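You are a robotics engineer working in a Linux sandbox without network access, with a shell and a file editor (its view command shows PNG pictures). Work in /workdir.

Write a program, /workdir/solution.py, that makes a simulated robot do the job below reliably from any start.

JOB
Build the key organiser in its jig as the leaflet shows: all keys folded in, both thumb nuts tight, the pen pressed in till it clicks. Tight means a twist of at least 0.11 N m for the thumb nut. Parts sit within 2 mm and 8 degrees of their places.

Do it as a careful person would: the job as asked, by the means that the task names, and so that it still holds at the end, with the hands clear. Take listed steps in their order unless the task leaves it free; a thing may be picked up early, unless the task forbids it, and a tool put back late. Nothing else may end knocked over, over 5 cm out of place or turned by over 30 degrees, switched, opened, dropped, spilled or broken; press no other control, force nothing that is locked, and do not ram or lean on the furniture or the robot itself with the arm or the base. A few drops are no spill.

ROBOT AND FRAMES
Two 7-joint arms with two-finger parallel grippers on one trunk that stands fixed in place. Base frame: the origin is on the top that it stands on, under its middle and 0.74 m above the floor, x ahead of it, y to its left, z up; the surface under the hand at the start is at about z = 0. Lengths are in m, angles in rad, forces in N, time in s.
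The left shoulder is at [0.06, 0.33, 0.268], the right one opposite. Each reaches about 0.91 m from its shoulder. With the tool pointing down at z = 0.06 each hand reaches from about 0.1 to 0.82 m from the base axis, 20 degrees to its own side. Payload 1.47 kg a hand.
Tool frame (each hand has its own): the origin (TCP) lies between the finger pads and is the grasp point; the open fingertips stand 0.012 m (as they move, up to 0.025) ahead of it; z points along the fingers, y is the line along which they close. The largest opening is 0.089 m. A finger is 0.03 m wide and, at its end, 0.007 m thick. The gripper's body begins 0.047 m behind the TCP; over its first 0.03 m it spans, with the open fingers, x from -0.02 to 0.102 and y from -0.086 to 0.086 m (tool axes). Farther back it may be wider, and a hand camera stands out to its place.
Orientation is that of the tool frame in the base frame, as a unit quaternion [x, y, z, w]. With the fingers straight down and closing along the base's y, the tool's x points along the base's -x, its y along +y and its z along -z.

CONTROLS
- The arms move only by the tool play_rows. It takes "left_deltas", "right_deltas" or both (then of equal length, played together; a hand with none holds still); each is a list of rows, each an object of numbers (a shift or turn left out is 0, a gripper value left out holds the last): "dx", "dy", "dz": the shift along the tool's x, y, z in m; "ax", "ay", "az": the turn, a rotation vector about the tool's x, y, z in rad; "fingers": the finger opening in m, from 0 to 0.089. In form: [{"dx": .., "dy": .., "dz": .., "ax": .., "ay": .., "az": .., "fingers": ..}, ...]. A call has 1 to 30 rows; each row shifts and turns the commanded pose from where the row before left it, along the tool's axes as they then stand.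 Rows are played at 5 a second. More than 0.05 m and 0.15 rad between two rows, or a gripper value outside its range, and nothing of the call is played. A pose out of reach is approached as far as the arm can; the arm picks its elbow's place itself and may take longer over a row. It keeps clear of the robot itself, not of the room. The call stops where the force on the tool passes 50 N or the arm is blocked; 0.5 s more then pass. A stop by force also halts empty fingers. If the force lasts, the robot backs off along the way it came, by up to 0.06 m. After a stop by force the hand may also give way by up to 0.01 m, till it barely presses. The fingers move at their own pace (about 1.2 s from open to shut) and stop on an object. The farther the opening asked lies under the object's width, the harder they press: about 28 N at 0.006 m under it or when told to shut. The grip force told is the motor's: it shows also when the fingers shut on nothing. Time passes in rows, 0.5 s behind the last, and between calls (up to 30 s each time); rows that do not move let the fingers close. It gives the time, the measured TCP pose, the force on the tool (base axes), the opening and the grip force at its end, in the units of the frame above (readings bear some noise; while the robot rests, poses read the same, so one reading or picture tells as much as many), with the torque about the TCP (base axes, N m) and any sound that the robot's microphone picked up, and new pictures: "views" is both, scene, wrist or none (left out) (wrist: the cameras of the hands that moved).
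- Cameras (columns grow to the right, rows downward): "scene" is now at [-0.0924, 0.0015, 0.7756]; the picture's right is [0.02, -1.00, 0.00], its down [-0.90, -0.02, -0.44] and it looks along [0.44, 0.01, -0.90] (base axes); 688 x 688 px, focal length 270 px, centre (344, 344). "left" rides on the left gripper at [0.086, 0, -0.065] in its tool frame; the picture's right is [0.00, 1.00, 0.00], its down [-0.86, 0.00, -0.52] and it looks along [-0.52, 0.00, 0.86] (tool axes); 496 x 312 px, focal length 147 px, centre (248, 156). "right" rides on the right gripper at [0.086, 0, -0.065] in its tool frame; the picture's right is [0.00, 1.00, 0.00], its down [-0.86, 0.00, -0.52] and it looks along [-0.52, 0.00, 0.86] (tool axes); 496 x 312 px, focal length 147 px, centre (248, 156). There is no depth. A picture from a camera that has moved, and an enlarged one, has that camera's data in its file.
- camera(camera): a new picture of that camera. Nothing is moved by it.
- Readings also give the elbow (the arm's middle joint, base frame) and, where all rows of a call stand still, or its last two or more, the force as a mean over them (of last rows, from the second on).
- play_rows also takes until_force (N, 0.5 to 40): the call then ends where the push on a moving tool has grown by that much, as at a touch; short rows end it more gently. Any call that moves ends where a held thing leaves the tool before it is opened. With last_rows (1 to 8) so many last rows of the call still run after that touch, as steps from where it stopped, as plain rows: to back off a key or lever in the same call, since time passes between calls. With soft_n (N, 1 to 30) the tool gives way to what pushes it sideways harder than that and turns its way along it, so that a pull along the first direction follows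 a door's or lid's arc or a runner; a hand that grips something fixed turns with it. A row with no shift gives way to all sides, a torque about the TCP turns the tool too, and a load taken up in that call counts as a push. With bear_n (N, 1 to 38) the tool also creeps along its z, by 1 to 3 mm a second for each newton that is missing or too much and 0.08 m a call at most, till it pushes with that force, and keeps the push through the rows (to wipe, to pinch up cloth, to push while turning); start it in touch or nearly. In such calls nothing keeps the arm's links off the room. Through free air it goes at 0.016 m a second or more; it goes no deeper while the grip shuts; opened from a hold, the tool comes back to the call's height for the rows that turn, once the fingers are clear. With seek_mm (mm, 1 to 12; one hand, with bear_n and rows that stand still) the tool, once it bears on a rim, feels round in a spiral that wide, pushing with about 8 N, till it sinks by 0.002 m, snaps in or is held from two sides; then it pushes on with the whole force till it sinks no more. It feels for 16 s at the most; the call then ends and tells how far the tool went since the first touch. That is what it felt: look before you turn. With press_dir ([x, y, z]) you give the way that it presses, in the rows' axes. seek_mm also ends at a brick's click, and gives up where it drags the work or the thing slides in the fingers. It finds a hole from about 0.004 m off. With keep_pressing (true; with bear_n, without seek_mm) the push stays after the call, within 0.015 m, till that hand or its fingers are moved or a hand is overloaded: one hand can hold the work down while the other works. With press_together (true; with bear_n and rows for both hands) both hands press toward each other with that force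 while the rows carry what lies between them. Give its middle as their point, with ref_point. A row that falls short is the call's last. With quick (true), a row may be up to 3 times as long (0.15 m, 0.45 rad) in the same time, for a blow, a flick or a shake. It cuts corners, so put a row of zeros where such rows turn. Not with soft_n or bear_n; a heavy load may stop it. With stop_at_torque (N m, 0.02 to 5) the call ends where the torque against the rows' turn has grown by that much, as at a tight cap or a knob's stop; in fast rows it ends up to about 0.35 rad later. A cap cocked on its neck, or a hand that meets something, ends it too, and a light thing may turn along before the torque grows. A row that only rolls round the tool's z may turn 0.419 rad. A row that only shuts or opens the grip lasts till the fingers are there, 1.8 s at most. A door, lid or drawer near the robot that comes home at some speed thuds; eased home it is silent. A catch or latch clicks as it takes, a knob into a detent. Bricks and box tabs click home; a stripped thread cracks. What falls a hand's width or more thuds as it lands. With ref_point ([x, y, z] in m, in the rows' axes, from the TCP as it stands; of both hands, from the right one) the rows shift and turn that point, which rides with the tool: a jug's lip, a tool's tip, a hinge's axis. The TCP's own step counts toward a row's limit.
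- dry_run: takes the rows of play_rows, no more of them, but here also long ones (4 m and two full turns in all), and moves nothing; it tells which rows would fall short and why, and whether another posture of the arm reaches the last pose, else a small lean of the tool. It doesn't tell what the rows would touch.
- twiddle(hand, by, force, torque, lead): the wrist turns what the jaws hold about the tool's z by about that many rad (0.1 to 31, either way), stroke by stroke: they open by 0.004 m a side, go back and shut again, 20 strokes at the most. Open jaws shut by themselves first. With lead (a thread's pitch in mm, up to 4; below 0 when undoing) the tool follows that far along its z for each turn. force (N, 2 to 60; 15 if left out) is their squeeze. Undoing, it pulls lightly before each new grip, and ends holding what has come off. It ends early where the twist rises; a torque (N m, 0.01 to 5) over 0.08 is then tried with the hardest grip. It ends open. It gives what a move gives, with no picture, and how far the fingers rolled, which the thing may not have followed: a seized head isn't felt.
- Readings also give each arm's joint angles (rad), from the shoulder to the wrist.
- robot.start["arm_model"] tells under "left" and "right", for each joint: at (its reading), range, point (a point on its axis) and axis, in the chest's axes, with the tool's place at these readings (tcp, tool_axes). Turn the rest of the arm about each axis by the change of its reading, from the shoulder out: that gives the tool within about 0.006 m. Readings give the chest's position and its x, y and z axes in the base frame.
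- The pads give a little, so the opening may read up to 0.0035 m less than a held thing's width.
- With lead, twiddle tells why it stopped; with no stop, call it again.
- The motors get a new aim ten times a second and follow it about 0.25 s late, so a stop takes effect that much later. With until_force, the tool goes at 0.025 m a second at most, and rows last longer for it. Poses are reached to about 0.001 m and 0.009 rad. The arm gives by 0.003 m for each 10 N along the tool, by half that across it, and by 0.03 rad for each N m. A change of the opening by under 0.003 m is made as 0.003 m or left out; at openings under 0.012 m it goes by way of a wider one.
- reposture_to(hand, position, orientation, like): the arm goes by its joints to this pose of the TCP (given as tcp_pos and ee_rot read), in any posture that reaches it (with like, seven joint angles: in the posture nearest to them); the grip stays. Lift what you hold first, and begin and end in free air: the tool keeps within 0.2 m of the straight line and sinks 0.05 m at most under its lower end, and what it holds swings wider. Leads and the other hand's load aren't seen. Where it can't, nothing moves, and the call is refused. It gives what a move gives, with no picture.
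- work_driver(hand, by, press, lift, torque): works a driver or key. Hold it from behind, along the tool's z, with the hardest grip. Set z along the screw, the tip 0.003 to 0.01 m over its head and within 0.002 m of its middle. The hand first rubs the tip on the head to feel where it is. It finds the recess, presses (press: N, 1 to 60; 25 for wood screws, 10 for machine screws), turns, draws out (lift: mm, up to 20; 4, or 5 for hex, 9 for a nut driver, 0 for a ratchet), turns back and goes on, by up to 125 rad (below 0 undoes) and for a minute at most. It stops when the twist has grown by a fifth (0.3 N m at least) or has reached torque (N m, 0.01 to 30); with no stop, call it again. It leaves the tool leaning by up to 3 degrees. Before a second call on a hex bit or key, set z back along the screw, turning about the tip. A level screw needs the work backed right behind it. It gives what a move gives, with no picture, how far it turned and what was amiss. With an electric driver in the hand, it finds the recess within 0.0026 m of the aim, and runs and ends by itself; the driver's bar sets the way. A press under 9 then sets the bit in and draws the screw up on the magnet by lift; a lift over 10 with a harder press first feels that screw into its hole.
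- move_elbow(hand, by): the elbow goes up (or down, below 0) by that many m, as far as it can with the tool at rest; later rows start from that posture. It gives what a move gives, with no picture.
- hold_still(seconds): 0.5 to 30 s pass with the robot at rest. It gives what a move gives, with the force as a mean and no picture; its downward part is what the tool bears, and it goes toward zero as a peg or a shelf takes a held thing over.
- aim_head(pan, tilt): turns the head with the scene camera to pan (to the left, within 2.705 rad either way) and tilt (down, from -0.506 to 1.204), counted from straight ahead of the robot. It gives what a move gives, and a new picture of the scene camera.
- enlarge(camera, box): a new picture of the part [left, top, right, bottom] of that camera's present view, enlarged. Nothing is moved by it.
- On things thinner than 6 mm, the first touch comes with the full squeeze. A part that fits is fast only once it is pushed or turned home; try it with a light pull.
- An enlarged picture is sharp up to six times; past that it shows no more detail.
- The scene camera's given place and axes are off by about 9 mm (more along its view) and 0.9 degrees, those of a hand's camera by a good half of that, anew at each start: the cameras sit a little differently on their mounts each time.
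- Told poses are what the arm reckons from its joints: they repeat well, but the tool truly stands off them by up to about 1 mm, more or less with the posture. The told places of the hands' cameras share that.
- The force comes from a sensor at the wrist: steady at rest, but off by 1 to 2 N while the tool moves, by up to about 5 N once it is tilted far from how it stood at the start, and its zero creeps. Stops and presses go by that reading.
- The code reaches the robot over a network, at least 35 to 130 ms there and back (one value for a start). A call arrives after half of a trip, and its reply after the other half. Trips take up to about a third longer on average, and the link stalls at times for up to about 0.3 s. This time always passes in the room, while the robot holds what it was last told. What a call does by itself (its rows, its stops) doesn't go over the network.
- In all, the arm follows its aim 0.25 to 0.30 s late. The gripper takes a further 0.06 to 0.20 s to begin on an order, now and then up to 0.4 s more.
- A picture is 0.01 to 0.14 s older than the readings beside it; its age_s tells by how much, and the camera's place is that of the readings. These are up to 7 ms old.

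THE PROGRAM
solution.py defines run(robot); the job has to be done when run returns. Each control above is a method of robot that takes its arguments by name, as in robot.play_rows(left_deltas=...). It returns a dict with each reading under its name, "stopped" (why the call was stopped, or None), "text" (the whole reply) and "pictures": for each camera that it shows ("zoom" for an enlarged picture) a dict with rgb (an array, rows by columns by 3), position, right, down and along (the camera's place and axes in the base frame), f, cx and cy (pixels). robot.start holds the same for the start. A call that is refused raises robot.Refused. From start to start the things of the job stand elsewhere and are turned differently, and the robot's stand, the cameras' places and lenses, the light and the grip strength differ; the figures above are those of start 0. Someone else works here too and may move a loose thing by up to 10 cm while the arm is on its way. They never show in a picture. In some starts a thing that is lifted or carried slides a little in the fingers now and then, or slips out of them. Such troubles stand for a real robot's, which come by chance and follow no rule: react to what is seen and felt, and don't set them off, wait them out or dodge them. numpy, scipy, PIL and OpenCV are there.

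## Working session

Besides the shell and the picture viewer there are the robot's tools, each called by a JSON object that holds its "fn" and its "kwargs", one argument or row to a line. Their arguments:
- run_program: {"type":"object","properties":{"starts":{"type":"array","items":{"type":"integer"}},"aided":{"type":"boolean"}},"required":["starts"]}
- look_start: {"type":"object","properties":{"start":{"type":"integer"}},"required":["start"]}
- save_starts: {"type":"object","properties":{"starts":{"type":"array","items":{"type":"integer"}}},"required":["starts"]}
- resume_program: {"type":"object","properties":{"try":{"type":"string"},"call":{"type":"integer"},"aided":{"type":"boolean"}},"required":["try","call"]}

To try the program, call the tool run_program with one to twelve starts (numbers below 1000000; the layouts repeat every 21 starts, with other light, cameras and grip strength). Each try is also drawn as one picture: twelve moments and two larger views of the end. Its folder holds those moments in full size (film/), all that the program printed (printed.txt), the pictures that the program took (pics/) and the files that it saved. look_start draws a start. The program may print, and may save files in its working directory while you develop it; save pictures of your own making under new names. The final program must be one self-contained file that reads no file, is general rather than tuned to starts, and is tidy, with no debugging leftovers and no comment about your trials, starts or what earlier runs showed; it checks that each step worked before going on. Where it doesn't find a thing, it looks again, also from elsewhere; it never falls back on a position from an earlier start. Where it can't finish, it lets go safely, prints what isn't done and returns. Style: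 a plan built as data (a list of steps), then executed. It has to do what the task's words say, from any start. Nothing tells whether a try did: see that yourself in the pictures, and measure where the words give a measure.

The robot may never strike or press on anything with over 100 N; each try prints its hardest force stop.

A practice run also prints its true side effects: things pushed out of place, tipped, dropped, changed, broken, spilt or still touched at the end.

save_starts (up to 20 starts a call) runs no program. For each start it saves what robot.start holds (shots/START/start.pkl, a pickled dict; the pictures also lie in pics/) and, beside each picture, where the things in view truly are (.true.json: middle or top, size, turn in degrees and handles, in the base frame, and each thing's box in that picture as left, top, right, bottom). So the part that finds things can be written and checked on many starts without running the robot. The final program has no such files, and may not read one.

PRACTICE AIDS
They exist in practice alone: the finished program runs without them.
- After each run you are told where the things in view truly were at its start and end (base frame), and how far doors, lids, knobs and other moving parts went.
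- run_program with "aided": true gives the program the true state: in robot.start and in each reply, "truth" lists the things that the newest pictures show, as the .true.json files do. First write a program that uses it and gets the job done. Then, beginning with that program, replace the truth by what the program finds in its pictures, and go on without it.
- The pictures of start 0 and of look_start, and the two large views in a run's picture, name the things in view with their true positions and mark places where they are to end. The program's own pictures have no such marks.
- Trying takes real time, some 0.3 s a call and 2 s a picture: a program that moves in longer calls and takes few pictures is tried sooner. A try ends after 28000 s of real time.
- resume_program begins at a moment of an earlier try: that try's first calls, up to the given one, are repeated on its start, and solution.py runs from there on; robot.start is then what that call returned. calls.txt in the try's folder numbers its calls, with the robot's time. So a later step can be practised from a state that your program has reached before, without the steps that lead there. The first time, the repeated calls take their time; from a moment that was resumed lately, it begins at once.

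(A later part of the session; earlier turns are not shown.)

```bash
cd /workdir; cat src/c_fit.py src/d_kinds.py
```

```text
# ---------------------------------------------------------------- pictures and model fitting

class View:
    """A picture, the pose of its camera (x right, y down, z along) and what stands in front of it."""

    def __init__(self, rgb, camera, focal, centre, screens=()):
        self.rgb, self.camera, self.focal = rgb, camera, focal
        self.centre = np.asarray(centre, float) - 0.5
        self.screens = list(screens)
        self.size = np.array(rgb.shape[1::-1])
        self.layers = {}

    def project(self, points):
        local = (np.asarray(points) - self.camera[:3, 3]) @ self.camera[:3, :3]
        depth = np.maximum(local[..., 2:], 1e-3)
        return self.centre + self.focal * local[..., :2] / depth, depth[..., 0]

    def on_level(self, pixels, height):
        """Where the sight lines of the pixels meet a level plane."""
        flat = (np.asarray(pixels, float) - self.centre) / self.focal
        rays = np.concatenate([flat, np.ones_like(flat[..., :1])], -1) @ self.camera[:3, :3].T
        return self.camera[:3, 3] + rays * (height - self.camera[2, 3]) / np.minimum(rays[..., 2:], -1e-3)

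    def shows(self, points, others=(), border=3):
        """Which points lie in the picture and behind nothing known."""
        pixels = self.project(points)[0]
        seen = ((pixels > border) & (pixels < self.size - 1 - border)).all(1)
        for shape, frame in self.screens + list(others):
            back = inverse(frame)
            seen[seen] = ~shape.hides(apply(back, points[seen]), apply(back, self.camera[:3, 3]))
        return seen

    def from_above(self, centre, radius, pitch):
        """The square round centre as a camera at the same place would see it looking straight down."""
        eye, size = self.camera[:3, 3], int(2 * radius / pitch)
        plan = View(np.empty((size, size, 0)), pose(eye, turn(X, math.pi)), (eye[2] - centre[2]) / pitch,
                    size / 2 + (eye - centre)[:2] * (1, -1) / pitch, self.screens)
        pixels = self.project(plan.on_level(np.dstack(np.meshgrid(*[np.arange(size)] * 2)), centre[2]))[0]
        finer = pitch * self.focal / np.linalg.norm(centre - eye)
        plan.rgb = sample(cv2.GaussianBlur(self.tone, (0, 0), max(0.35 * finer, 0.3)), pixels)
        plan.open = sample(self.open, pixels, cv2.BORDER_CONSTANT)
        return plan

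    def seen_from(self, frame):
        """The same picture with its places given in the frame's own axes."""
        back = inverse(frame)
        view = View(self.rgb, back @ self.camera, self.focal, self.centre + 0.5,
                    [(shape, back @ each) for shape, each in self.screens])
        view.layers = self.layers
        return view

    @cached_property
    def tone(self):
        return cv2.GaussianBlur(self.rgb.astype(np.float32), (0, 0), 0.6)

    @cached_property
    def open(self):
        """One where the picture is not covered by a screen, else zero."""
        mask = np.ones(self.size[::-1], np.float32)
        for shape, frame in self.screens:
            for corners in shape.corners:
                pixels, depth = self.project(apply(frame, corners))
                if depth.min() > 20 * MM:
                    cv2.fillConvexPoly(mask, cv2.convexHull(pixels.round().astype(np.int32)), 0)
        return cv2.erode(mask, np.ones((7, 7)))

    def cues(self, paint, blur):
        """Two layers for the direction of any edge, as a doubled angle, and two for the way out of the paint."""
        if (paint, blur) not in self.layers:
            if blur:
                layers = cv2.GaussianBlur(self.cues(paint, 0), (0, 0), blur) * blur
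            else:
                root = np.sqrt(self.tone + 20)
                colour = 2 * root - root.mean(2, keepdims=True)
                (dx, px), (dy, py) = ([cv2.Sobel(layer, -1, *way, scale=1 / 8) for layer in (colour, paint(self.tone))]
                                      for way in ((1, 0), (0, 1)))
                edge = np.dstack([(dx * dx - dy * dy).mean(2), 2 * (dx * dy).mean(2)])
                edge /= (dx * dx + dy * dy).mean(2, keepdims=True) + 0.4 ** 2
                outward = -np.dstack([px, py]) / (np.hypot(px, py)[..., None] + 0.12)
                layers = np.dstack([edge, outward]) * self.open[..., None]
            self.layers[paint, blur] = layers.astype(np.float32)
        return self.layers[paint, blur]


def sample(image, pixels, border=cv2.BORDER_REPLICATE):
    grid = pixels.reshape(-1, pixels.shape[-2], 2).astype(np.float32)
    return cv2.remap(image, grid, None, cv2.INTER_LINEAR, borderMode=border).reshape(pixels.shape[:-1] + image.shape[2:])


Trace = namedtuple("Trace", "index rim points pixels normals slopes scale")


def trace(shape, frame, view, others=(), screened=True):
    """The shape's visible edge points in a view, their outward normals there, and how they follow the pose."""
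    eye = view.camera[:3, 3]
    index, rim = shape.outline(apply(inverse(frame), eye))
    points = apply(frame, shape.edges[index, :3])
    if screened:
        keep = view.shows(points, others)
        index, rim, points = index[keep], rim[keep], points[keep]
    edges = shape.edges[index]
    pixels, depth = view.project(points)
    across = unit(np.cross(edges[:, 3:6] @ frame[:3, :3].T, points - eye))
    outward = (edges[:, 6:9] + edges[:, 9:12]) @ frame[:3, :3].T
    across *= np.where((across * outward).sum(1) < 0, -1, 1)[:, None]
    flat = across @ view.camera[:3, :2]
    scale = view.focal / depth / np.linalg.norm(flat, axis=1)
    slopes = np.c_[across, np.cross(points - frame[:3, 3], across)] * scale[:, None]
    return Trace(index, rim, points, pixels, unit(flat), slopes, view.focal / depth)


def uncrowded(found, gap):
    """Leaves out the inner edges that run within gap pixels of the silhouette."""
    keep = np.ones(len(found.index), bool)
    if found.rim.any() and not found.rim.all():
        away = found.pixels[~found.rim, None] - found.pixels[found.rim]
        nearest = (away ** 2).sum(2).argmin(1)
        away = away[np.arange(len(nearest)), nearest]
        keep[~found.rim] = np.abs((away * found.normals[found.rim][nearest]).sum(1)) > gap
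    return Trace(*(column[keep] for column in found))


def contrasts(view, found, reach):
    """Edge strength along each normal, every half pixel out to reach."""
    steps = np.arange(-2 * reach - 1, 2 * reach + 2) * 0.5
    line = found.pixels[:, None] + steps[:, None] * found.normals[:, None]
    side = found.normals[:, None, ::-1] * (1, -1)
    profile = sum(sample(view.tone, line + side * k) for k in (-1.2, 0, 1.2)) / 3
    change = profile[:, 2:] - profile[:, :-2]
    light = (profile[:, 2:] + profile[:, :-2]).mean(2) / 2
    grey = change.mean(2, keepdims=True)
    strength = np.sqrt(grey[..., 0] ** 2 + 3 * ((change - grey) ** 2).mean(2))
    return steps[1:-1], strength * 12 / np.sqrt(light + 25)


def peaks(steps, strength, most=4):
    """The offsets and strengths of each row's strongest local maxima."""
    before, here, after = strength[:, :-2], strength[:, 1:-1], strength[:, 2:]
    height = np.where((here > before) & (here >= after), here, 0)
    offset = steps[1:-1] + 0.25 * ((after - before) / np.maximum(2 * here - before - after, 1e-6)).clip(-1, 1)
    best = np.argsort(-height, axis=1)[:, :most]
    return np.take_along_axis(offset, best, 1), np.take_along_axis(height, best, 1)


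def nudged(frame, step):
    return pose(frame[:3, 3] + step[:3], turn(step[3:], 1.0) @ frame[:3, :3])


FREE = np.array([30 * MM] * 3 + [30 * DEG] * 3)
FLAT = np.array([30 * MM] * 2 + [0.5 * MM] + [0.15 * DEG] * 2 + [30 * DEG])


def refine(shape, frame, views, widths=(3.0, 1.5, 0.8, 0.6), others=(), prior=None, slack=FREE):
    """Pulls a pose onto the edges in the views; widths are the rounds' catch ranges in pixels.

    The shape may be a list, with one shape for each view."""
    prior = frame if prior is None else prior
    shapes = shape if isinstance(shape, list) else [shape] * len(views)
    for width in widths:
        slopes, offsets, weights = [], [], []
        for shape, view in zip(shapes, views):
            found = uncrowded(trace(shape, frame, view, others), 1.5 + 2.5 * width)
            if len(found.index) >= 4:
                offset, height = peaks(*contrasts(view, found, math.ceil(2.5 * width) + 1))
                slopes.append(found.slopes)
                offsets.append(offset)
                weights.append(height ** 2 / (height ** 2 + 8 ** 2) * np.sqrt(height / 20))
        if not slopes:
            break
        slopes, offsets, weights = np.vstack(slopes), np.vstack(offsets), np.vstack(weights)
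        drift, step = offset_of(frame, prior), np.zeros(6)
        for _ in range(6):
            miss = offsets - (slopes @ step)[:, None]
            belief = weights * np.exp(-0.5 * (miss / width) ** 2)
            belief /= (belief.sum(1, keepdims=True) + 0.15) * (2 * width) ** 2
            step = np.linalg.solve(slopes.T @ (slopes * belief.sum(1)[:, None]) + np.diag(slack ** -2.0),
                                   slopes.T @ (belief * offsets).sum(1) - drift / slack ** 2)
        frame = nudged(frame, step)
    return frame


def support(shape, frame, views, others=()):
    """How well the views' edges bear a pose out, from 0 to 1, and on how many edge points that rests."""
    marks = []
    for shape, view in zip(shape if isinstance(shape, list) else [shape] * len(views), views):
        found = uncrowded(trace(shape, frame, view, others), 2.5)
        if len(found.index) >= 4:
            offset, height = peaks(*contrasts(view, found, 3))
            marks.append((height ** 2 / (height ** 2 + 6 ** 2) * np.exp(-0.5 * (offset / 0.7) ** 2)).max(1))
    marks = np.concatenate(marks) if marks else np.zeros(0)
    return marks.sum() / (len(marks) + 5), len(marks)


def offset_of(frame, origin):
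    """The step that leads from origin to frame."""
    return np.r_[frame[:3, 3] - origin[:3, 3], rotvec(frame[:3, :3] @ origin[:3, :3].T)]


def calibration(sightings):
    """The turn and shift of a camera on its tool under which its sightings agree.

    Each is a view, a shape, its pose as fitted there, and whether it rides on the tool or lies on the table.
    What lies on the table is one and the same thing."""
    weights = []
    for view, shape, frame, rides in sightings:
        slopes = trace(shape, frame, view, screened=not rides).slopes
        doubt = np.repeat((0.1 * MM, 0.4 * DEG) if rides else (0.25 * MM, 0.1 * DEG), 3)
        weights.append(np.linalg.inv(np.linalg.cholesky(9 * np.linalg.inv(slopes.T @ slopes) + np.diag(doubt ** 2))))
    lying = next((frame for _, _, frame, rides in sightings if not rides), np.eye(4))

    def misses(guess):
        change, place = nudged(np.eye(4), guess[:6]), level(lying[:3, 3] * (1, 1, 0) + guess[6:9], yaw_of(lying) + guess[9])
        terms = [weight @ offset_of(view.tool @ change @ inverse(view.tool) @ frame, view.tool if rides else place)
                 for weight, (view, _, frame, rides) in zip(weights, sightings)]
        return np.concatenate(terms + [guess[3:6] / DEG, [(guess[8] - TABLE) / (0.7 * MM)], guess[6:]])

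    return nudged(np.eye(4), least_squares(misses, np.zeros(10), x_scale=MM).x[:6])


def cue_weights(normals, painted):
    """What each layer of the cues counts for on an edge with this outward normal."""
    x, y = normals[..., 0], normals[..., 1]
    return np.stack([x * x - y * y, 2 * x * y, x * painted, y * painted], -1)


def silhouette_marks(shape, positions, rotations, view, paint, blur):
    """How well the silhouette and the holes' mouths fit the view's blurred cues, for many poses at once."""
    edges = shape.edges[::1 + len(shape.edges) // 300].astype(np.float32)
    to_camera = (view.camera[:3, :3].T @ rotations).astype(np.float32)
    origin = ((positions - view.camera[:3, 3]) @ view.camera[:3, :3]).astype(np.float32)
    eyes = -(origin[:, None] @ to_camera)[:, 0]
    front_a, front_b = (eyes @ faces.T > (faces * edges[:, :3]).sum(1) for faces in (edges[:, 6:9], edges[:, 9:12]))
    mouths = np.where(np.abs(edges[:, 8]) > 0.9, front_a, front_b)
    which, index = np.nonzero(np.where(edges[:, 15] < 0, front_a != front_b, mouths))
    points, tangents, outward = ((to_camera @ vectors.T)[which, :, index]
                                 for vectors in (edges[:, :3], edges[:, 3:6], edges[:, 6:9] + edges[:, 9:12]))
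    points += origin[which]
    across = np.cross(tangents, points)
    normals = unit(across[:, :2]) * np.sign((across * outward).sum(1))[:, None]
    pixels = view.centre + view.focal * points[:, :2] / np.maximum(points[:, 2:], 1e-3)
    pixels = np.resize(pixels, (len(pixels) // 1000 + 1, 1000, 2))
    cues = sample(view.cues(paint, blur), pixels, cv2.BORDER_CONSTANT).reshape(-1, 4)[:len(index)]
    marks = (cues * cue_weights(normals, edges[index, 13] == 1)).sum(1)
    return np.bincount(which, marks, len(positions)) / (np.bincount(which, minlength=len(positions)) + 1)


def search(shape, paint, frames, views, spread, blurs=(2.5, 1.8, 1.2, 0.8, 0.6), crowd=240):
    """The best pose near the frames, by a crowd of trial poses that closes in; blurs are in mm.

    The spread is that of shifts along and turns about the base axes. The shape may be a list, one for each view."""
    dice = np.random.default_rng(0)
    shapes = shape if isinstance(shape, list) else [shape] * len(views)
    middle = shapes[0].points.mean(0)
    places, rotations = np.array([apply(frame, middle) for frame in frames]), np.array(frames)[:, :3, :3]
    for step, blur in enumerate(np.repeat(blurs, 2)):
        parents = np.arange(crowd * (1 if step else 3)) % len(places)
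        moves = dice.normal(size=(len(parents), 6)) * spread * 0.72 ** step * dice.uniform(0.2, 1, (len(parents), 1))
        moves[:len(places)] = 0
        places = places[parents] + moves[:, :3]
        rotations = Rotation.from_rotvec(moves[:, 3:]).as_matrix() @ rotations[parents]
        marks = 0
        for shape, view in zip(shapes, views):
            pixels = blur * MM * view.focal / view.project(places[0])[1]
            marks = marks + silhouette_marks(shape, places - rotations @ middle, rotations, view, paint,
                                             1.5 ** round(math.log(max(pixels, 1), 1.5)))
        best = np.argsort(-marks)[:12]
        places, rotations = places[best], rotations[best]
    return pose(places[0] - rotations[0] @ middle, rotations[0])


def propose(kind, view, centre, radius, most):
    """Likely poses of a kind of thing round centre, by sliding its silhouettes over the view from above."""
    middle = kind.shape.points.mean(0)
    reach = np.linalg.norm(kind.shape.points - middle, axis=1).max()
    centre = np.r_[centre[:2], kind.height * MM]
    plan = view.from_above(centre, radius + reach, kind.pitch * MM)
    anchor, size, pad = plan.project(centre)[0], plan.size[0], int(3 * reach / MM / kind.pitch)
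    weights = cue_weights(np.tile(circle(1, sides=16), (2, 1)), np.arange(32) >= 16).astype(np.float32)
    maps = np.pad(np.tensordot(weights, plan.cues(kind.paint, 1.2), (1, 2)), ((0, 0), (pad, pad), (pad, pad)))
    best, which = np.zeros((size, size), np.float32), np.zeros((size, size), int)
    for index, rotation in enumerate(kind.attitudes):
        found = trace(kind.shape, pose(centre - rotation @ middle, rotation), plan, screened=False)
        rim = np.flatnonzero(found.rim)[::1 + found.rim.sum() // 90]
        offsets = (found.pixels[rim] - anchor).round().astype(int).clip(-pad, pad) + pad
        layers = np.round(np.arctan2(*found.normals[rim].T[::-1]) * 8 / math.pi).astype(int) % 16
        marks = np.zeros_like(best)
        for (x, y), layer in zip(offsets, layers + 16 * (kind.shape.edges[found.index[rim], 13] == 1)):
            marks += maps[layer, y:y + size, x:x + size]
        marks /= len(rim)
        which[marks > best] = index
        best = np.maximum(best, marks)
    apart_by = 2 * int(0.4 * min(reach, 25 * MM) / MM / kind.pitch) + 1
    rows, columns = np.nonzero((best == cv2.dilate(best, np.ones((apart_by, apart_by)))) & (best > 0.1))
    proposals = []
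    for k in np.argsort(-best[rows, columns])[:most]:
        rotation, place = kind.attitudes[which[rows[k], columns[k]]], plan.on_level((columns[k], rows[k]), centre[2])
        proposals.append((best[rows[k], columns[k]], pose(place - rotation @ middle, rotation)))
    return proposals


# ---------------------------------------------------------------- what each kind of thing looks like

def tint(rgb, more, less):
    return (rgb[..., more] - rgb[..., less]) / np.sqrt(rgb.max(-1) + 20)


def ramp(values, low, high):
    return ((values - low) / (high - low)).clip(0, 1)


def blue(rgb):
    return ramp(tint(rgb, 2, 0), 3.3, 6)


def red(rgb):
    return ramp(tint(rgb, 0, 1), 4, 6.5)


def grey(rgb):
    return ramp(tint(rgb, 2, 0), -4, 0)


def black(rgb):
    return 1 - ramp(rgb.max(-1), 35, 90)


def white(rgb):
    return ramp(rgb.min(-1), 70, 220)


def brassy(rgb):
    return ramp(rgb[..., 1], 60, 220) / 2 + ramp(tint(rgb, 1, 2) - tint(rgb, 0, 1), 0.5, 4) / 2


def steel_or_orange(rgb):
    steel = ramp(tint(rgb, 2, 0), -3.2, -1.2) * ramp(tint(rgb, 2, 0), 2.4, 1.2)
    return np.maximum(red(rgb), steel * ramp(rgb.max(-1), 40, 90))


def attitudes(yaws, *leans):
    """Turns about the upright, in degrees, of a thing that lies flat or has a lean: a roll and a pitch."""
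    return [turn(Z, yaw * DEG) @ turn(Y, pitch * DEG) @ turn(X, roll * DEG)
            for roll, pitch in leans or [(0, 0)] for yaw in yaws]


class Kind:
    """A kind of thing: its looks, the height, grid and attitudes at which it is sought, and its symmetry.

    It fits its place in so many turns about its z. Twins are turns that are easily mistaken for none."""

    def __init__(self, name, shape, paint, height, pitch, attitudes, turns=2, twins=(), reversible=False):
        self.name, self.shape, self.paint = name, shape, paint
        self.height, self.pitch, self.attitudes = height, pitch, attitudes
        self.turns = [spun(Z, 2 * math.pi * k / turns) for k in range(turns)]
        self.twins = [about(shape.middle, pose(rotation=twin)) for twin in twins]
        self.round, self.reversible = turns > 2, reversible

    def tidy(self, frame):
        """The same pose with its better face up and, if the thing is round, its y level."""
        if self.reversible and frame[2, 2] < 0:
            frame = frame @ about(self.shape.middle, spun(X, math.pi))
        if self.round:
            side = unit(np.cross(Z, frame[:3, 2])) if abs(frame[2, 2]) < math.cos(2 * DEG) else Y
            frame = frame @ spun(Z, math.atan2(-side @ frame[:3, 0], side @ frame[:3, 1]))
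        return frame


PLATE_ATTITUDES = attitudes(range(0, 180, 4), (0, 0), (0, 18), (35, 0))
KEY_ATTITUDES = attitudes(range(0, 360, 8)) + attitudes(range(0, 360, 12), (45, 0), (0, 35))
RING_ATTITUDES = attitudes([0]) + attitudes(range(0, 360, 45), (40, 0))
NUT_ATTITUDES = attitudes([0]) + attitudes(range(0, 360, 30), (22, 0), (52, 0), (90, 0))
PEN_ATTITUDES = attitudes(range(0, 360, 8), (0, 0), (75, 0), (-75, 0))
FLIP = attitudes([0], (180, 0))
NUT_TWINS = FLIP + attitudes(range(0, 360, 60), (40, 0), (90, 0), (140, 0))
PEN_TWINS = attitudes([0, 180], *[(roll, 0) for roll in range(0, 360, 45)])

A_LEAFLET = Kind("leaflet", LEAFLET, grey, 132.5, 5, attitudes(range(60, 121, 3)))
A_BOARD = Kind("parts board", BOARD, grey, 6, 4, attitudes(range(0, 180, 3)))
A_JIG = Kind("jig", JIG, grey, 9, 3, attitudes(range(0, 180, 4)))
A_POST_SCALE = Kind("post scale", POST_SCALE, blue, 28, 2, PLATE_ATTITUDES)
A_BRASS_KEY = Kind("brass key", KEY, brassy, 15, 1.3, KEY_ATTITUDES, turns=1, twins=FLIP)
A_LINER = Kind("liner", LINER, red, 15, 2, PLATE_ATTITUDES, reversible=True)
A_STEEL_KEY = Kind("steel key", KEY, white, 15, 1.3, KEY_ATTITUDES, turns=1, twins=FLIP)
A_RING = Kind("spacer ring", RING, white, 15, 1, RING_ATTITUDES, turns=12, twins=RING_ATTITUDES[1::2], reversible=True)
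A_PEN_SCALE = Kind("pen scale", PEN_SCALE, blue, 18, 2, PLATE_ATTITUDES, twins=FLIP)
A_NUT = Kind("thumb nut", NUT, black, 10, 1, NUT_ATTITUDES, turns=12, twins=NUT_TWINS)
A_PEN = Kind("pen", PEN, steel_or_orange, 9, 1.3, PEN_ATTITUDES, twins=PEN_TWINS)


# ---------------------------------------------------------------- recognising things

ROUGHLY = np.array([5 * MM, 5 * MM, 8 * MM, 18 * DEG, 18 * DEG, 8 * DEG])
NEARLY = np.array([2.5 * MM] * 3 + [6 * DEG] * 3)
TWIN_SPREAD = np.array([2 * MM] * 3 + [12 * DEG] * 3)
RESTING_HEIGHTS = TABLE + np.array([0, 8, 16, 18]) * MM


class Thing:
    """Something that has been seen. In a hand it has a grip: its pose in the tool's frame."""

    def __init__(self, kind, frame, views=(), merit=0.0):
        self.kind, self.shape, self.frame = kind, kind.shape, frame
        self.views, self.merit = list(views), merit
        self.grip = self.hold = self.use = self.seat = None
        self.misses = 0

    @property
    def centre(self):
        return apply(self.frame, self.shape.middle)

    def overlaps(self, other):
        """The share of this thing that lies in the other, give or take a little."""
        return np.mean(other.shape.distance(apply(inverse(other.frame) @ self.frame, self.shape.skin)) < 2.5 * MM)


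def showing(shape, frame, views, others=()):
    """Those of the views that show a fair share of the shape."""
    return [view for view in views if view.shows(apply(frame, shape.skin), others).mean() > 0.4]


def likeness(kind, frame, views, others=()):
    """How well the silhouette's blurred edges, the sharp edges and the paint within bear a pose out, in sum."""
    marks = []
    for view in showing(kind.shape, frame, views, others):
        found = trace(kind.shape, frame, view, others)
        edges = kind.shape.edges[found.index]
        rim = found.rim & (edges[:, 13] == 1) & (edges[:, 15] < 0)
        if rim.sum() > 8:
            pixels, normals, scale = found.pixels[rim][None], found.normals[rim], found.scale[rim, None] * MM
            cues = sample(view.cues(kind.paint, 1.5 ** round(math.log(max(0.6 * scale.mean(), 1), 1.5))), pixels)
            paint = kind.paint(sample(view.tone, pixels - 1.8 * scale * normals)).mean()
            marks.append(min((cues * cue_weights(normals, True)).sum(-1).mean(), 1.2) * min(1, 4 * paint)
                         + support(kind.shape, frame, [view], others)[0] + paint / 2)
    return sum(marks) / (len(marks) + 0.02)


def rested(kind, frame, views, others):
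    """The pose laid flat on the surface under it, if the views agree with that."""
    side = max((spun(X, quarter * math.pi / 2) for quarter in range(4)), key=lambda each: (frame @ each)[2, 2])
    flat = righted(frame @ side) @ inverse(side)
    lifts = RESTING_HEIGHTS - apply(flat, kind.shape.points)[:, 2].min()
    lift = lifts[np.abs(lifts).argmin()]
    if apart(flat, frame)[1] > 14 * DEG or abs(lift) > 4 * MM:
        return frame
    sight = flat[:3, 3] - views[0].camera[:3, 3]
    flat = shifted(flat, lift * (sight / sight[2] if len(views) == 1 else Z))
    flat = refine(kind.shape, flat, views, (2.5, 1.5, 0.8, 0.6), others, slack=FLAT)
    free, bound = (support(kind.shape, each, views, others)[0] for each in (frame, flat))
    evident = apart(flat, frame)[1] < 3 * DEG and abs(lift) < 2 * MM
    return flat if bound > free - (0.2 if evident else 0.06) else frame


def recognise(kind, frame, views, spread=ROUGHLY, others=()):
    """The thing of this kind that fits best near the frame."""
    def worth(trial):
        return likeness(kind, trial, views, others) + 0.03 * trial[2, 2]

    def sharpened(trial):
        return refine(kind.shape, trial, views, (2, 1.2, 0.8, 0.6), others)

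    frames = [sharpened(search(kind.shape, kind.paint, [frame], views, spread))]
    if worth(frames[0]) > 1:
        twins = [search(kind.shape, kind.paint, [frames[0] @ twin], views, TWIN_SPREAD, (1.5, 1, 0.7), 50)
                 for twin in kind.twins]
        frames += [sharpened(twin) for twin in sorted(twins, key=worth)[-5:]]
    frame = max(frames, key=worth)
    frame = kind.tidy(rested(kind, frame, views, others))
    sunk = not -4 * MM < apply(frame, kind.shape.points)[:, 2].min() < 48 * MM
    return Thing(kind, frame, views, 0.0 if sunk else likeness(kind, frame, views, others))


def spot(kind, views, centre, radius, others=()):
    """What might be things of this kind round centre, the likeliest first."""
    proposals = sorted((each for view in views for each in propose(kind, view, centre, radius, 6)), key=lambda p: -p[0])
    things, tried = [], []
    for _, frame in proposals:
        place = apply(frame, kind.shape.middle)
        if len(things) < 6 and all(np.linalg.norm(place - each) > 9 * MM for each in tried):
            things.append(recognise(kind, frame, showing(kind.shape, frame, views) or views, others=others))
            tried += [place, things[-1].centre]
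    return sorted(things, key=lambda thing: -thing.merit)


def spot_fixtures(kind, views, centre, radius):
    """What might be large things of this kind that stand flat on the table, the likeliest first."""
    things, spread = [], np.array([10 * MM, 10 * MM, 1 * MM, 0, 0, 3 * DEG])
    for _, frame in (each for view in views for each in propose(kind, view, centre, radius, 4)):
        frame = level(np.r_[frame[:2, 3], TABLE], yaw_of(frame))
        seeing = showing(kind.shape, frame, views) or views
        frame = search(kind.shape, kind.paint, [frame], seeing, spread, (8, 5, 3), 80)
        marks = [silhouette_marks(kind.shape, frame[None, :3, 3], frame[None, :3, :3], view, kind.paint, 1.5)
                 for view in seeing]
        things.append(Thing(kind, level(np.r_[frame[:2, 3], TABLE], yaw_of(frame)), seeing, np.mean(marks)))
    return sorted(things, key=lambda thing: -thing.merit)
```

```bash
cd /workdir; cat src/e_chain.py src/f_arm.py src/g_motion.py
```

```text
# ---------------------------------------------------------------- arm kinematics

class Chain:
    """One arm's joints, with balls that stand for its links. Postures come in batches, seven angles each."""

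    def __init__(self, model, chest):
        self.rest = np.array(model["at"])
        self.low, self.high = np.array(model["range"]).T
        self.points = apply(chest, model["point"])
        self.axes = unit(np.array(model["axis"]) @ chest[:3, :3].T)
        self.skews = np.cross(np.eye(3), self.axes[:, None])
        self.tcp = chest @ pose(model["tcp"], Rotation.from_matrix(np.transpose(model["tool_axes"])).as_matrix())
        self.shoulder = self.points[1]
        elbow, wrist, flange = self.points[[3, 5, 6]]
        balls = [(0, self.shoulder * (1, 1, 0.15), 0.065), (0, self.shoulder * (1, 1, 0.55), 0.06),
                 (0, self.shoulder, 0.06), (1, (self.shoulder + self.points[2]) / 2, 0.06), (2, elbow, 0.08),
                 (3, (elbow + wrist) / 2, 0.06), (4, wrist, 0.055),
                 (5, flange - 0.09 * self.tcp[:3, 2], 0.05), (5, flange - 0.02 * self.tcp[:3, 2], 0.045)]
        balls += [(6, apply(self.tcp, place), radius) for place, radius in (
            ((0, 0, -0.1), 0.045), ((0.08, 0, -0.07), 0.035), ((0, 0.045, -0.045), 0.03),
            ((0, -0.045, -0.045), 0.03), ((0, 0, 0), 0.028))]
        self.owners, self.centres, self.radii = (np.array(column) for column in zip(*balls))

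    def links(self, joints):
        """How each link is displaced from where it stood at the start."""
        angles = (joints - self.rest)[..., None, None]
        moves = np.tile(np.eye(4), angles.shape[:-2] + (1, 1))
        moves[..., :3, :3] += np.sin(angles) * self.skews + (1 - np.cos(angles)) * (self.skews @ self.skews)
        moves[..., :3, 3] = self.points - (moves[..., :3, :3] @ self.points[..., None])[..., 0]
        for k in range(1, 7):
            moves[..., k, :, :] = moves[..., k - 1, :, :] @ moves[..., k, :, :]
        return moves

    def tool(self, joints):
        return self.links(joints)[..., 6, :, :] @ self.tcp

    def balls(self, joints):
        moves = self.links(joints)[..., self.owners, :, :]
        return (moves[..., :3, :3] @ self.centres[..., None])[..., 0] + moves[..., :3, 3]

    def seeds(self, goals, twist):
        """Elbow-up postures near the goals, with the third joint at twist."""
        joints = np.tile((0, -0.3, twist, 2.1, 0, 1.3, 0.0), (len(goals), 1))
        have, want = self.tool(joints[0])[:3, 3] - self.shoulder, goals[:, :3, 3] - self.shoulder
        joints[:, 0] = (np.arctan2(want[:, 1], want[:, 0]) - math.atan2(have[1], have[0])) * self.axes[0, 2]
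        rest = self.tool(joints)[:, :3, :3].transpose(0, 2, 1) @ goals[:, :3, :3]
        roll = np.arctan2(rest[:, 1, 0] - rest[:, 0, 1], rest[:, 0, 0] + rest[:, 1, 1])
        joints[:, 6] = roll * np.sign(self.axes[6] @ self.tcp[:3, 2])
        return joints

    def solve(self, goals, joints, rounds=14):
        """Postures that reach the goals from these seeds with the third joint held, and which of them do."""
        joints = np.array(joints, float)
        for _ in range(rounds):
            moves = self.links(joints)
            tool = moves[:, 6] @ self.tcp
            axes = (moves[..., :3, :3] @ self.axes[..., None])[..., 0]
            points = (moves[..., :3, :3] @ self.points[..., None])[..., 0] + moves[..., :3, 3]
            slopes = np.concatenate([np.cross(axes, tool[:, None, :3, 3] - points), 0.2 * axes], 2)
            slopes[:, 2] = 0
            miss = np.c_[goals[:, :3, 3] - tool[:, :3, 3],
                         0.1 * np.cross(tool[:, :3, :3], goals[:, :3, :3], axis=1).sum(2)]
            normal = slopes @ slopes.transpose(0, 2, 1) + 1e-5 * np.eye(7)
            step = np.linalg.solve(normal, slopes @ miss[..., None])[..., 0]
            joints += step / np.maximum(np.abs(step).max(1, keepdims=True) / 0.4, 1)
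        joints[:, 6] = (joints[:, 6] + math.pi) % (2 * math.pi) - math.pi
        return joints, (np.linalg.norm(miss, axis=1) < 1 * MM) & (self.margins(joints).min(1) > 0.03)

    def margins(self, joints):
        return np.minimum(joints - self.low, self.high - joints)

    def own_room(self, balls):
        """The least room between the wrist or hand and the arm's own foot and upper arm."""
        gaps = np.linalg.norm(balls[..., :4, None, :] - balls[..., None, 6:, :], axis=-1)
        return (gaps - self.radii[:4, None] - self.radii[6:]).min((-1, -2))

    def room(self, balls, others, which=slice(3, None)):
        """The least room between this arm's moving links and some of the other arm's balls."""
        gaps = np.linalg.norm(balls[..., 3:, None, :] - others[which], axis=-1)
        return (gaps - self.radii[3:, None] - self.radii[which]).min((-1, -2))


# ---------------------------------------------------------------- the robot's arms and their cameras

class Trouble(Exception):
    """Something did not go as planned; the step may be tried again."""


class Blocked(Trouble):
    """An arm met something on a long move."""


class Dropped(Exception):
    """A part has left the fingers; its frame is where that was noticed."""

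    def __init__(self, thing):
        super().__init__(f"the {thing.kind.name} slipped out of the fingers")
        self.thing = thing


def quaternion(frame):
    return Rotation.from_matrix(frame[:3, :3]).as_quat().tolist()


def camera_of(picture):
    axes = np.c_[picture["right"], picture["down"], picture["along"]]
    return pose(picture["position"], Rotation.from_matrix(axes).as_matrix())


class Arm:
    """One arm: its newest readings, the pose that it was last told, and its camera."""

    def __init__(self, robot, name, arms):
        self.robot, self.name, self.arms = robot, name, arms
        start = robot.start
        chest = pose(start["chest position"], np.transpose(start["chest axes"]))
        self.chain = Chain(start["arm_model"][name], chest)
        self.read(start)
        self.aim = self.tool
        picture = start["pictures"][name]
        self.mount = self.told_mount = inverse(self.tool) @ camera_of(picture)
        self.lens = picture["f"], (picture["cx"], picture["cy"])
        self.size = np.array(picture["rgb"].shape[1::-1])
        self.held = None

    @property
    def other(self):
        return next(arm for arm in self.arms if arm is not self)

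    def read(self, reply):
        def reading(what):
            return np.array(reply[f"{self.name}_{what}"])
        self.tool = pose(reading("tcp_pos"), Rotation.from_quat(reading("ee_rot")).as_matrix())
        self.joints, self.gap = reading("joint angles"), float(reading("finger_gap"))
        self.force, self.torque = reading("ft_force"), reading("ft_torque")

    def call(self, control, **arguments):
        try:
            reply = getattr(self.robot, control)(**arguments)
        except self.robot.Refused as refusal:
            raise Trouble(f"{control} was refused: {refusal}") from None
        for arm in self.arms:
            arm.read(reply)
        if reply["stopped"] or control == "twiddle":
            self.aim = self.tool
        for arm in self.arms:
            if arm.held:
                arm.held.frame = arm.tool @ arm.held.grip
                if arm.gap < 0.3 * arm.held.hold.width:
                    thing, arm.held = arm.held, None
                    raise Dropped(thing)
        return reply

    def rows(self, goals, stride=0.03, swing=0.12):
        """Rows that lead the commanded pose along straight lines through the goals."""
        rows, at = [], self.aim
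        for goal in goals:
            shift, spin = goal[:3, 3] - at[:3, 3], rotvec(at[:3, :3].T @ goal[:3, :3])
            count = max(1, math.ceil(np.linalg.norm(shift) / stride), math.ceil(np.linalg.norm(spin) / swing))
            for k in range(count):
                local = (at[:3, :3] @ turn(spin, k / count)).T @ shift
                rows.append(dict(zip(("dx", "dy", "dz", "ax", "ay", "az"), (np.r_[local, spin] / count).tolist())))
            at = goal
        return rows

    def play(self, rows, **options):
        return self.call("play_rows", **{f"{self.name}_deltas": rows}, **options)

    def move(self, *goals, gap=None, stride=0.03, **options):
        """Moves along straight lines; tells why the move was stopped, if it was."""
        rows = self.rows(goals, stride)
        if gap is not None:
            rows[0]["fingers"] = float(gap)
        self.aim = goals[-1]
        for first in range(0, len(rows), 30):
            stopped = self.play(rows[first:first + 30], **options)["stopped"]
            if stopped:
                return stopped
        return None

    def reach(self, *goals, **options):
        """Moves through free air and makes sure that the last goal is reached."""
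        stopped = self.move(*goals, **options)
        if stopped or apart(self.tool, goals[-1])[0] > 4 * MM:
            raise Trouble(f"the {self.name} hand did not get to its goal: {stopped}")

    def feel(self, goal, force):
        """Moves slowly to goal or till something is touched, and tells if that happened."""
        return bool(self.move(goal, stride=3 * MM, until_force=force))

    def bear(self, force, gap=None, **options):
        """Presses straight down with this force, setting the fingers meanwhile if a gap is given."""
        rows = [{}, {}] + ([] if gap is None else [{"fingers": float(gap)}])
        reply = self.play(rows, bear_n=force, press_dir=(-self.tool[2, :3]).tolist(), **options)
        self.aim = self.tool
        return reply

    def can_move(self, *goals):
        rows = self.rows(goals, stride=0.2, swing=0.6)
        return "short" not in self.robot.dry_run(**{f"{self.name}_deltas": rows})["text"]

    def grip(self, gap):
        self.play([{"fingers": float(gap)}])

    def let_go(self, gap):
        thing, self.held = self.held, None
        self.grip(gap)
        return thing

    def swing_to(self, goal, joints):
        """Moves by the joints; where something is in the way, goes back."""
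        for frame, like in ((goal, joints), (self.tool, self.joints)):
            self.aim = self.tool
            stopped = self.call("reposture_to", hand=self.name, position=frame[:3, 3].tolist(),
                                orientation=quaternion(frame), like=like.tolist())["stopped"]
            if not stopped and frame is goal:
                self.aim = goal
                return
        self.aim = self.tool
        raise Blocked(f"the {self.name} arm was stopped on its way")

    def screens(self, tool, gap):
        return [(shape, tool) for shape in (fingers(gap), linkage(gap), PALM)]

    def sight(self, tool, gap=None):
        """What the camera would take in from this pose of the tool, as a view without a picture."""
        return View(np.empty((*self.size[::-1], 0)), tool @ self.mount, *self.lens,
                    self.screens(tool, self.gap if gap is None else gap))

    def snap(self, points, zoom=None):
        """An enlarged picture of the points: a single one, or as many joined as that zoom needs."""
        pixels = self.sight(self.tool).project(points)[0].clip(0, self.size)
        low, high = pixels.min(0) - 3, pixels.max(0) + 3
        units = self.size // math.gcd(*self.size.tolist())
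        wanted = ((high - low) / self.size).max() if zoom is None else 1 / zoom
        tile = units * math.ceil(np.clip(wanted, 1 / 6, 1) * self.size[0] / units[0])
        counts = np.clip(np.ceil((high - low) / tile - 0.15), 1, self.size // tile).astype(int)
        corner = np.clip(np.round((low + high - counts * tile) / 2), 0, self.size - counts * tile).astype(int)
        tiles = [[self.robot.enlarge(camera=self.name, box=np.r_[first, first + tile].tolist())["pictures"]["zoom"]
                  for first in corner + tile * [(column, row) for column in range(counts[0])]]
                 for row in range(counts[1])]
        first = tiles[0][0]
        tool = pose(self.tool[:3, 3], camera_of(first)[:3, :3] @ self.told_mount[:3, :3].T)
        view = View(np.vstack([np.hstack([picture["rgb"] for picture in row]) for row in tiles]), tool @ self.mount,
                    first["f"], (first["cx"], first["cy"]), self.screens(tool, self.gap))
        view.tool = tool
        return view

    def remount(self, change, views):
        """Corrects the camera's place on the tool, also in views that it has taken."""
        self.mount = change @ self.mount
        for view in views:
            view.camera = view.tool @ self.mount


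# ---------------------------------------------------------------- choosing postures and ways

TRAVEL_FLOOR = 65 * MM
SHELF_EDGE, SHELF_HEIGHT = 0.35, 0.655
TWISTS = (0.0, 0.6, -0.6, 1.1, -1.1)
HAND_POINTS = np.vstack([oblong(44, 2 * half, x=0) @ np.eye(2, 3) + (0, 0, z)
                         for half, z in ((30, 25), (55, 15), (87, -40))] + [BULK.points / MM]) * MM


def down_at(position, yaw):
    """The tool pointing down; at a yaw of zero its camera is on the robot's side."""
    return level(position, yaw) @ FINGERS_DOWN


def hoisted(tool, thing=None):
    """The tool raised, if need be, till the hand and what it holds are above the travel floor."""
    points = HAND_POINTS if thing is None else np.vstack([HAND_POINTS, apply(thing.grip, thing.shape.points)])
    return shifted(tool, Z * max(TRAVEL_FLOOR + 2 * MM - apply(tool, points)[:, 2].min(), 0))


def shortfall(room, wanted):
    return np.maximum(wanted - room, 0) / wanted


class Mover:
    """Plans and makes the arms' long moves, clear of the leaflet, the shelves, the room's sides and each other."""

    def __init__(self, arms):
        self.arms = arms
        self.standing = []
        self.sides = [-0.45, 0.45]

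    def rooms(self, arm, joints, beside=False):
        """For each posture, the room above the travel floor, to what stands tall, to the robot and to the sides.

        Of the other arm only the foot counts, unless this one is to work beside it."""
        tools, balls, radii = arm.chain.tool(joints), arm.chain.balls(joints), arm.chain.radii
        points = HAND_POINTS
        if arm.held:
            points = np.vstack([points, apply(arm.held.grip, arm.held.shape.points[::3])])
        points = points @ tools[..., :3, :3].swapaxes(-1, -2) + tools[..., None, :3, 3]
        tall = (np.maximum(SHELF_EDGE - balls[..., 0], SHELF_HEIGHT - balls[..., 2]) - radii).min(-1)
        for thing in self.standing:
            back = inverse(thing.frame)
            tall = np.minimum(tall, thing.shape.distance(apply(back, points)).min(-1))
            tall = np.minimum(tall, (thing.shape.distance(apply(back, balls)) - radii)[..., 3:9].min(-1))
        fixed = arm.chain.room(balls, arm.other.chain.balls(arm.other.joints), slice(None if beside else 3)) - beside * 15 * MM
        wide = np.minimum(balls[..., 1] - self.sides[0], self.sides[1] - balls[..., 1]) - radii
        return np.stack([points[..., 2].min(-1) - TRAVEL_FLOOR, tall - 20 * MM,
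                         np.minimum(arm.chain.own_room(balls), fixed), wide[..., 3:].min(-1)], -1)

    def postures(self, arm, goals):
        """For chains of goals (n by steps by 4 by 4), the best postures along each, and their costs."""
        count, steps = goals.shape[:2]
        chain = arm.chain
        goals = np.tile(goals, (len(TWISTS), 1, 1, 1))
        joints = np.vstack([chain.seeds(goals[:count, 0], twist) for twist in TWISTS])
        cost, found = 0.4 * np.abs(joints[:, 2]), []
        for step in range(steps):
            joints, reached = chain.solve(goals[:, step], joints, 8 if step else 14)
            _, tall, own, wide = self.rooms(arm, joints).T
            strain = (shortfall(chain.margins(joints), np.array([0.3, 0.3, 0.3, 0.15, 0.3, 0.3, 0.7])) ** 2).sum(1)
            strain += shortfall(joints[:, 5], 0.3) + 2 * shortfall(own, 40 * MM) ** 2 + 30 * np.maximum(-wide, 0)
            cost += strain / steps + np.where(reached & (own > 0) & (tall > -16 * MM) & (wide > -50 * MM), 0, np.inf)
            if found:
                cost[np.abs(joints - found[-1]).max(1) > 1.2] = np.inf
            found.append(joints)
        cost = (cost + 0.03 * np.abs(found[0] - arm.joints).max(1)).reshape(-1, count)
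        best = cost.argmin(0) * count + np.arange(count)
        return np.stack(found, 1)[best], cost.min(0)

    def way(self, arm, end, beside=False):
        """Postures to pass on the way to end, the last being end itself, and samples of the whole way."""
        chain, begin = arm.chain, arm.joints
        floor = np.minimum(self.rooms(arm, np.array([begin, end]), beside).min(0), 0) - 4 * MM
        middles = np.array([begin + share * (end - begin) for share in (0.5, 0.15, 0.85)])
        detours = sorted(itertools.product((0, -0.07, -0.14, 0.07), (0, 0.05, 0.11, 0.2)), key=np.linalg.norm)
        ways = [[end]]
        for ahead, up in detours[1:]:
            vias, reached = chain.solve(np.array([shifted(tool, (ahead, 0, up)) for tool in chain.tool(middles)]), middles)
            ways += [[via, end] for via in vias[reached]] + [[vias[1], vias[2], end]] * int(reached[1:].all())
        for stops in ways:
            samples = np.vstack([np.linspace(a, b, 16) for a, b in zip([begin] + stops, stops)])
            if (self.rooms(arm, samples, beside) >= floor).all():
                return stops, samples
        raise Trouble(f"no clear way for the {arm.name} arm")

    def make_way(self, arm, passing):
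        """Parks the other arm where it leaves room for these postures of this one."""
        other, swept = arm.other, arm.chain.balls(passing)
        if arm.chain.room(swept, other.chain.balls(other.joints)).min() > 45 * MM:
            return
        shoulder = other.chain.shoulder
        bearings = np.sign(shoulder[1]) * np.array([-15, 0, 20, 45, 70]) * DEG
        spots = np.array([[down_at((shoulder[0] + reach * math.cos(bearing), shoulder[1] + reach * math.sin(bearing), z),
                                   bearing + yaw)]
                          for bearing in bearings for reach, z in ((0.3, 0.3), (0.22, 0.33), (0.4, 0.25))
                          for yaw in (math.pi, 2, -2)])
        joints, costs = self.postures(other, spots)
        rooms = np.array([arm.chain.room(swept, balls).min() for balls in other.chain.balls(joints[:, 0])])
        costs += 4 * shortfall(rooms, 0.1) + np.where(rooms > 10 * MM, 0, np.inf)
        for best in np.argsort(costs)[:min(6, np.isfinite(costs).sum())]:
            try:
                stops, _ = self.way(other, joints[best, 0], beside=True)
            except Trouble:
                continue
            return self.follow(other, stops, spots[best, 0])
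        raise Trouble(f"the {other.name} arm cannot make way")

    def follow(self, arm, stops, goal):
        for joints in stops[:-1]:
            arm.swing_to(arm.chain.tool(joints), joints)
        arm.swing_to(goal, stops[-1])

    def rise(self, arm):
        """Takes the hand straight up to the travel floor."""
        goal = hoisted(arm.aim, arm.held)
        if goal[2, 3] > arm.aim[2, 3] + 4 * MM:
            arm.move(goal)

    def travel(self, arm, goal, postures, beside=False):
        """Takes the tool to goal in the first of the postures; the others are those that it will need there."""
        self.rise(arm)
        self.rise(arm.other)
        stops, samples = self.way(arm, postures[0], beside)
        if not beside:
            self.make_way(arm, np.vstack([samples, postures]))
        self.follow(arm, stops, goal)

    def go_to_best(self, options, costs=0.0, arms=None):
        """Travels to the first goal of the cheapest chain of goals that an arm can follow: the arm and its index."""
        options, choices, arms = np.array(options), [], arms or self.arms
        for arm, extra in zip(arms, np.broadcast_to(costs, (len(arms), len(options)))):
            joints, strains = self.postures(arm, options)
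            choices += [(cost, index, arm, joints[index]) for index, cost in enumerate(strains + extra) if cost < np.inf]
        trouble = Trouble("the place is out of reach")
        for _, index, arm, joints in sorted(choices, key=lambda choice: choice[0])[:5]:
            try:
                self.travel(arm, options[index, 0], joints)
                if len(joints) == 1 or arm.can_move(*options[index, 1:]):
                    return arm, index
            except Trouble as newest:
                trouble = newest
        raise trouble
```

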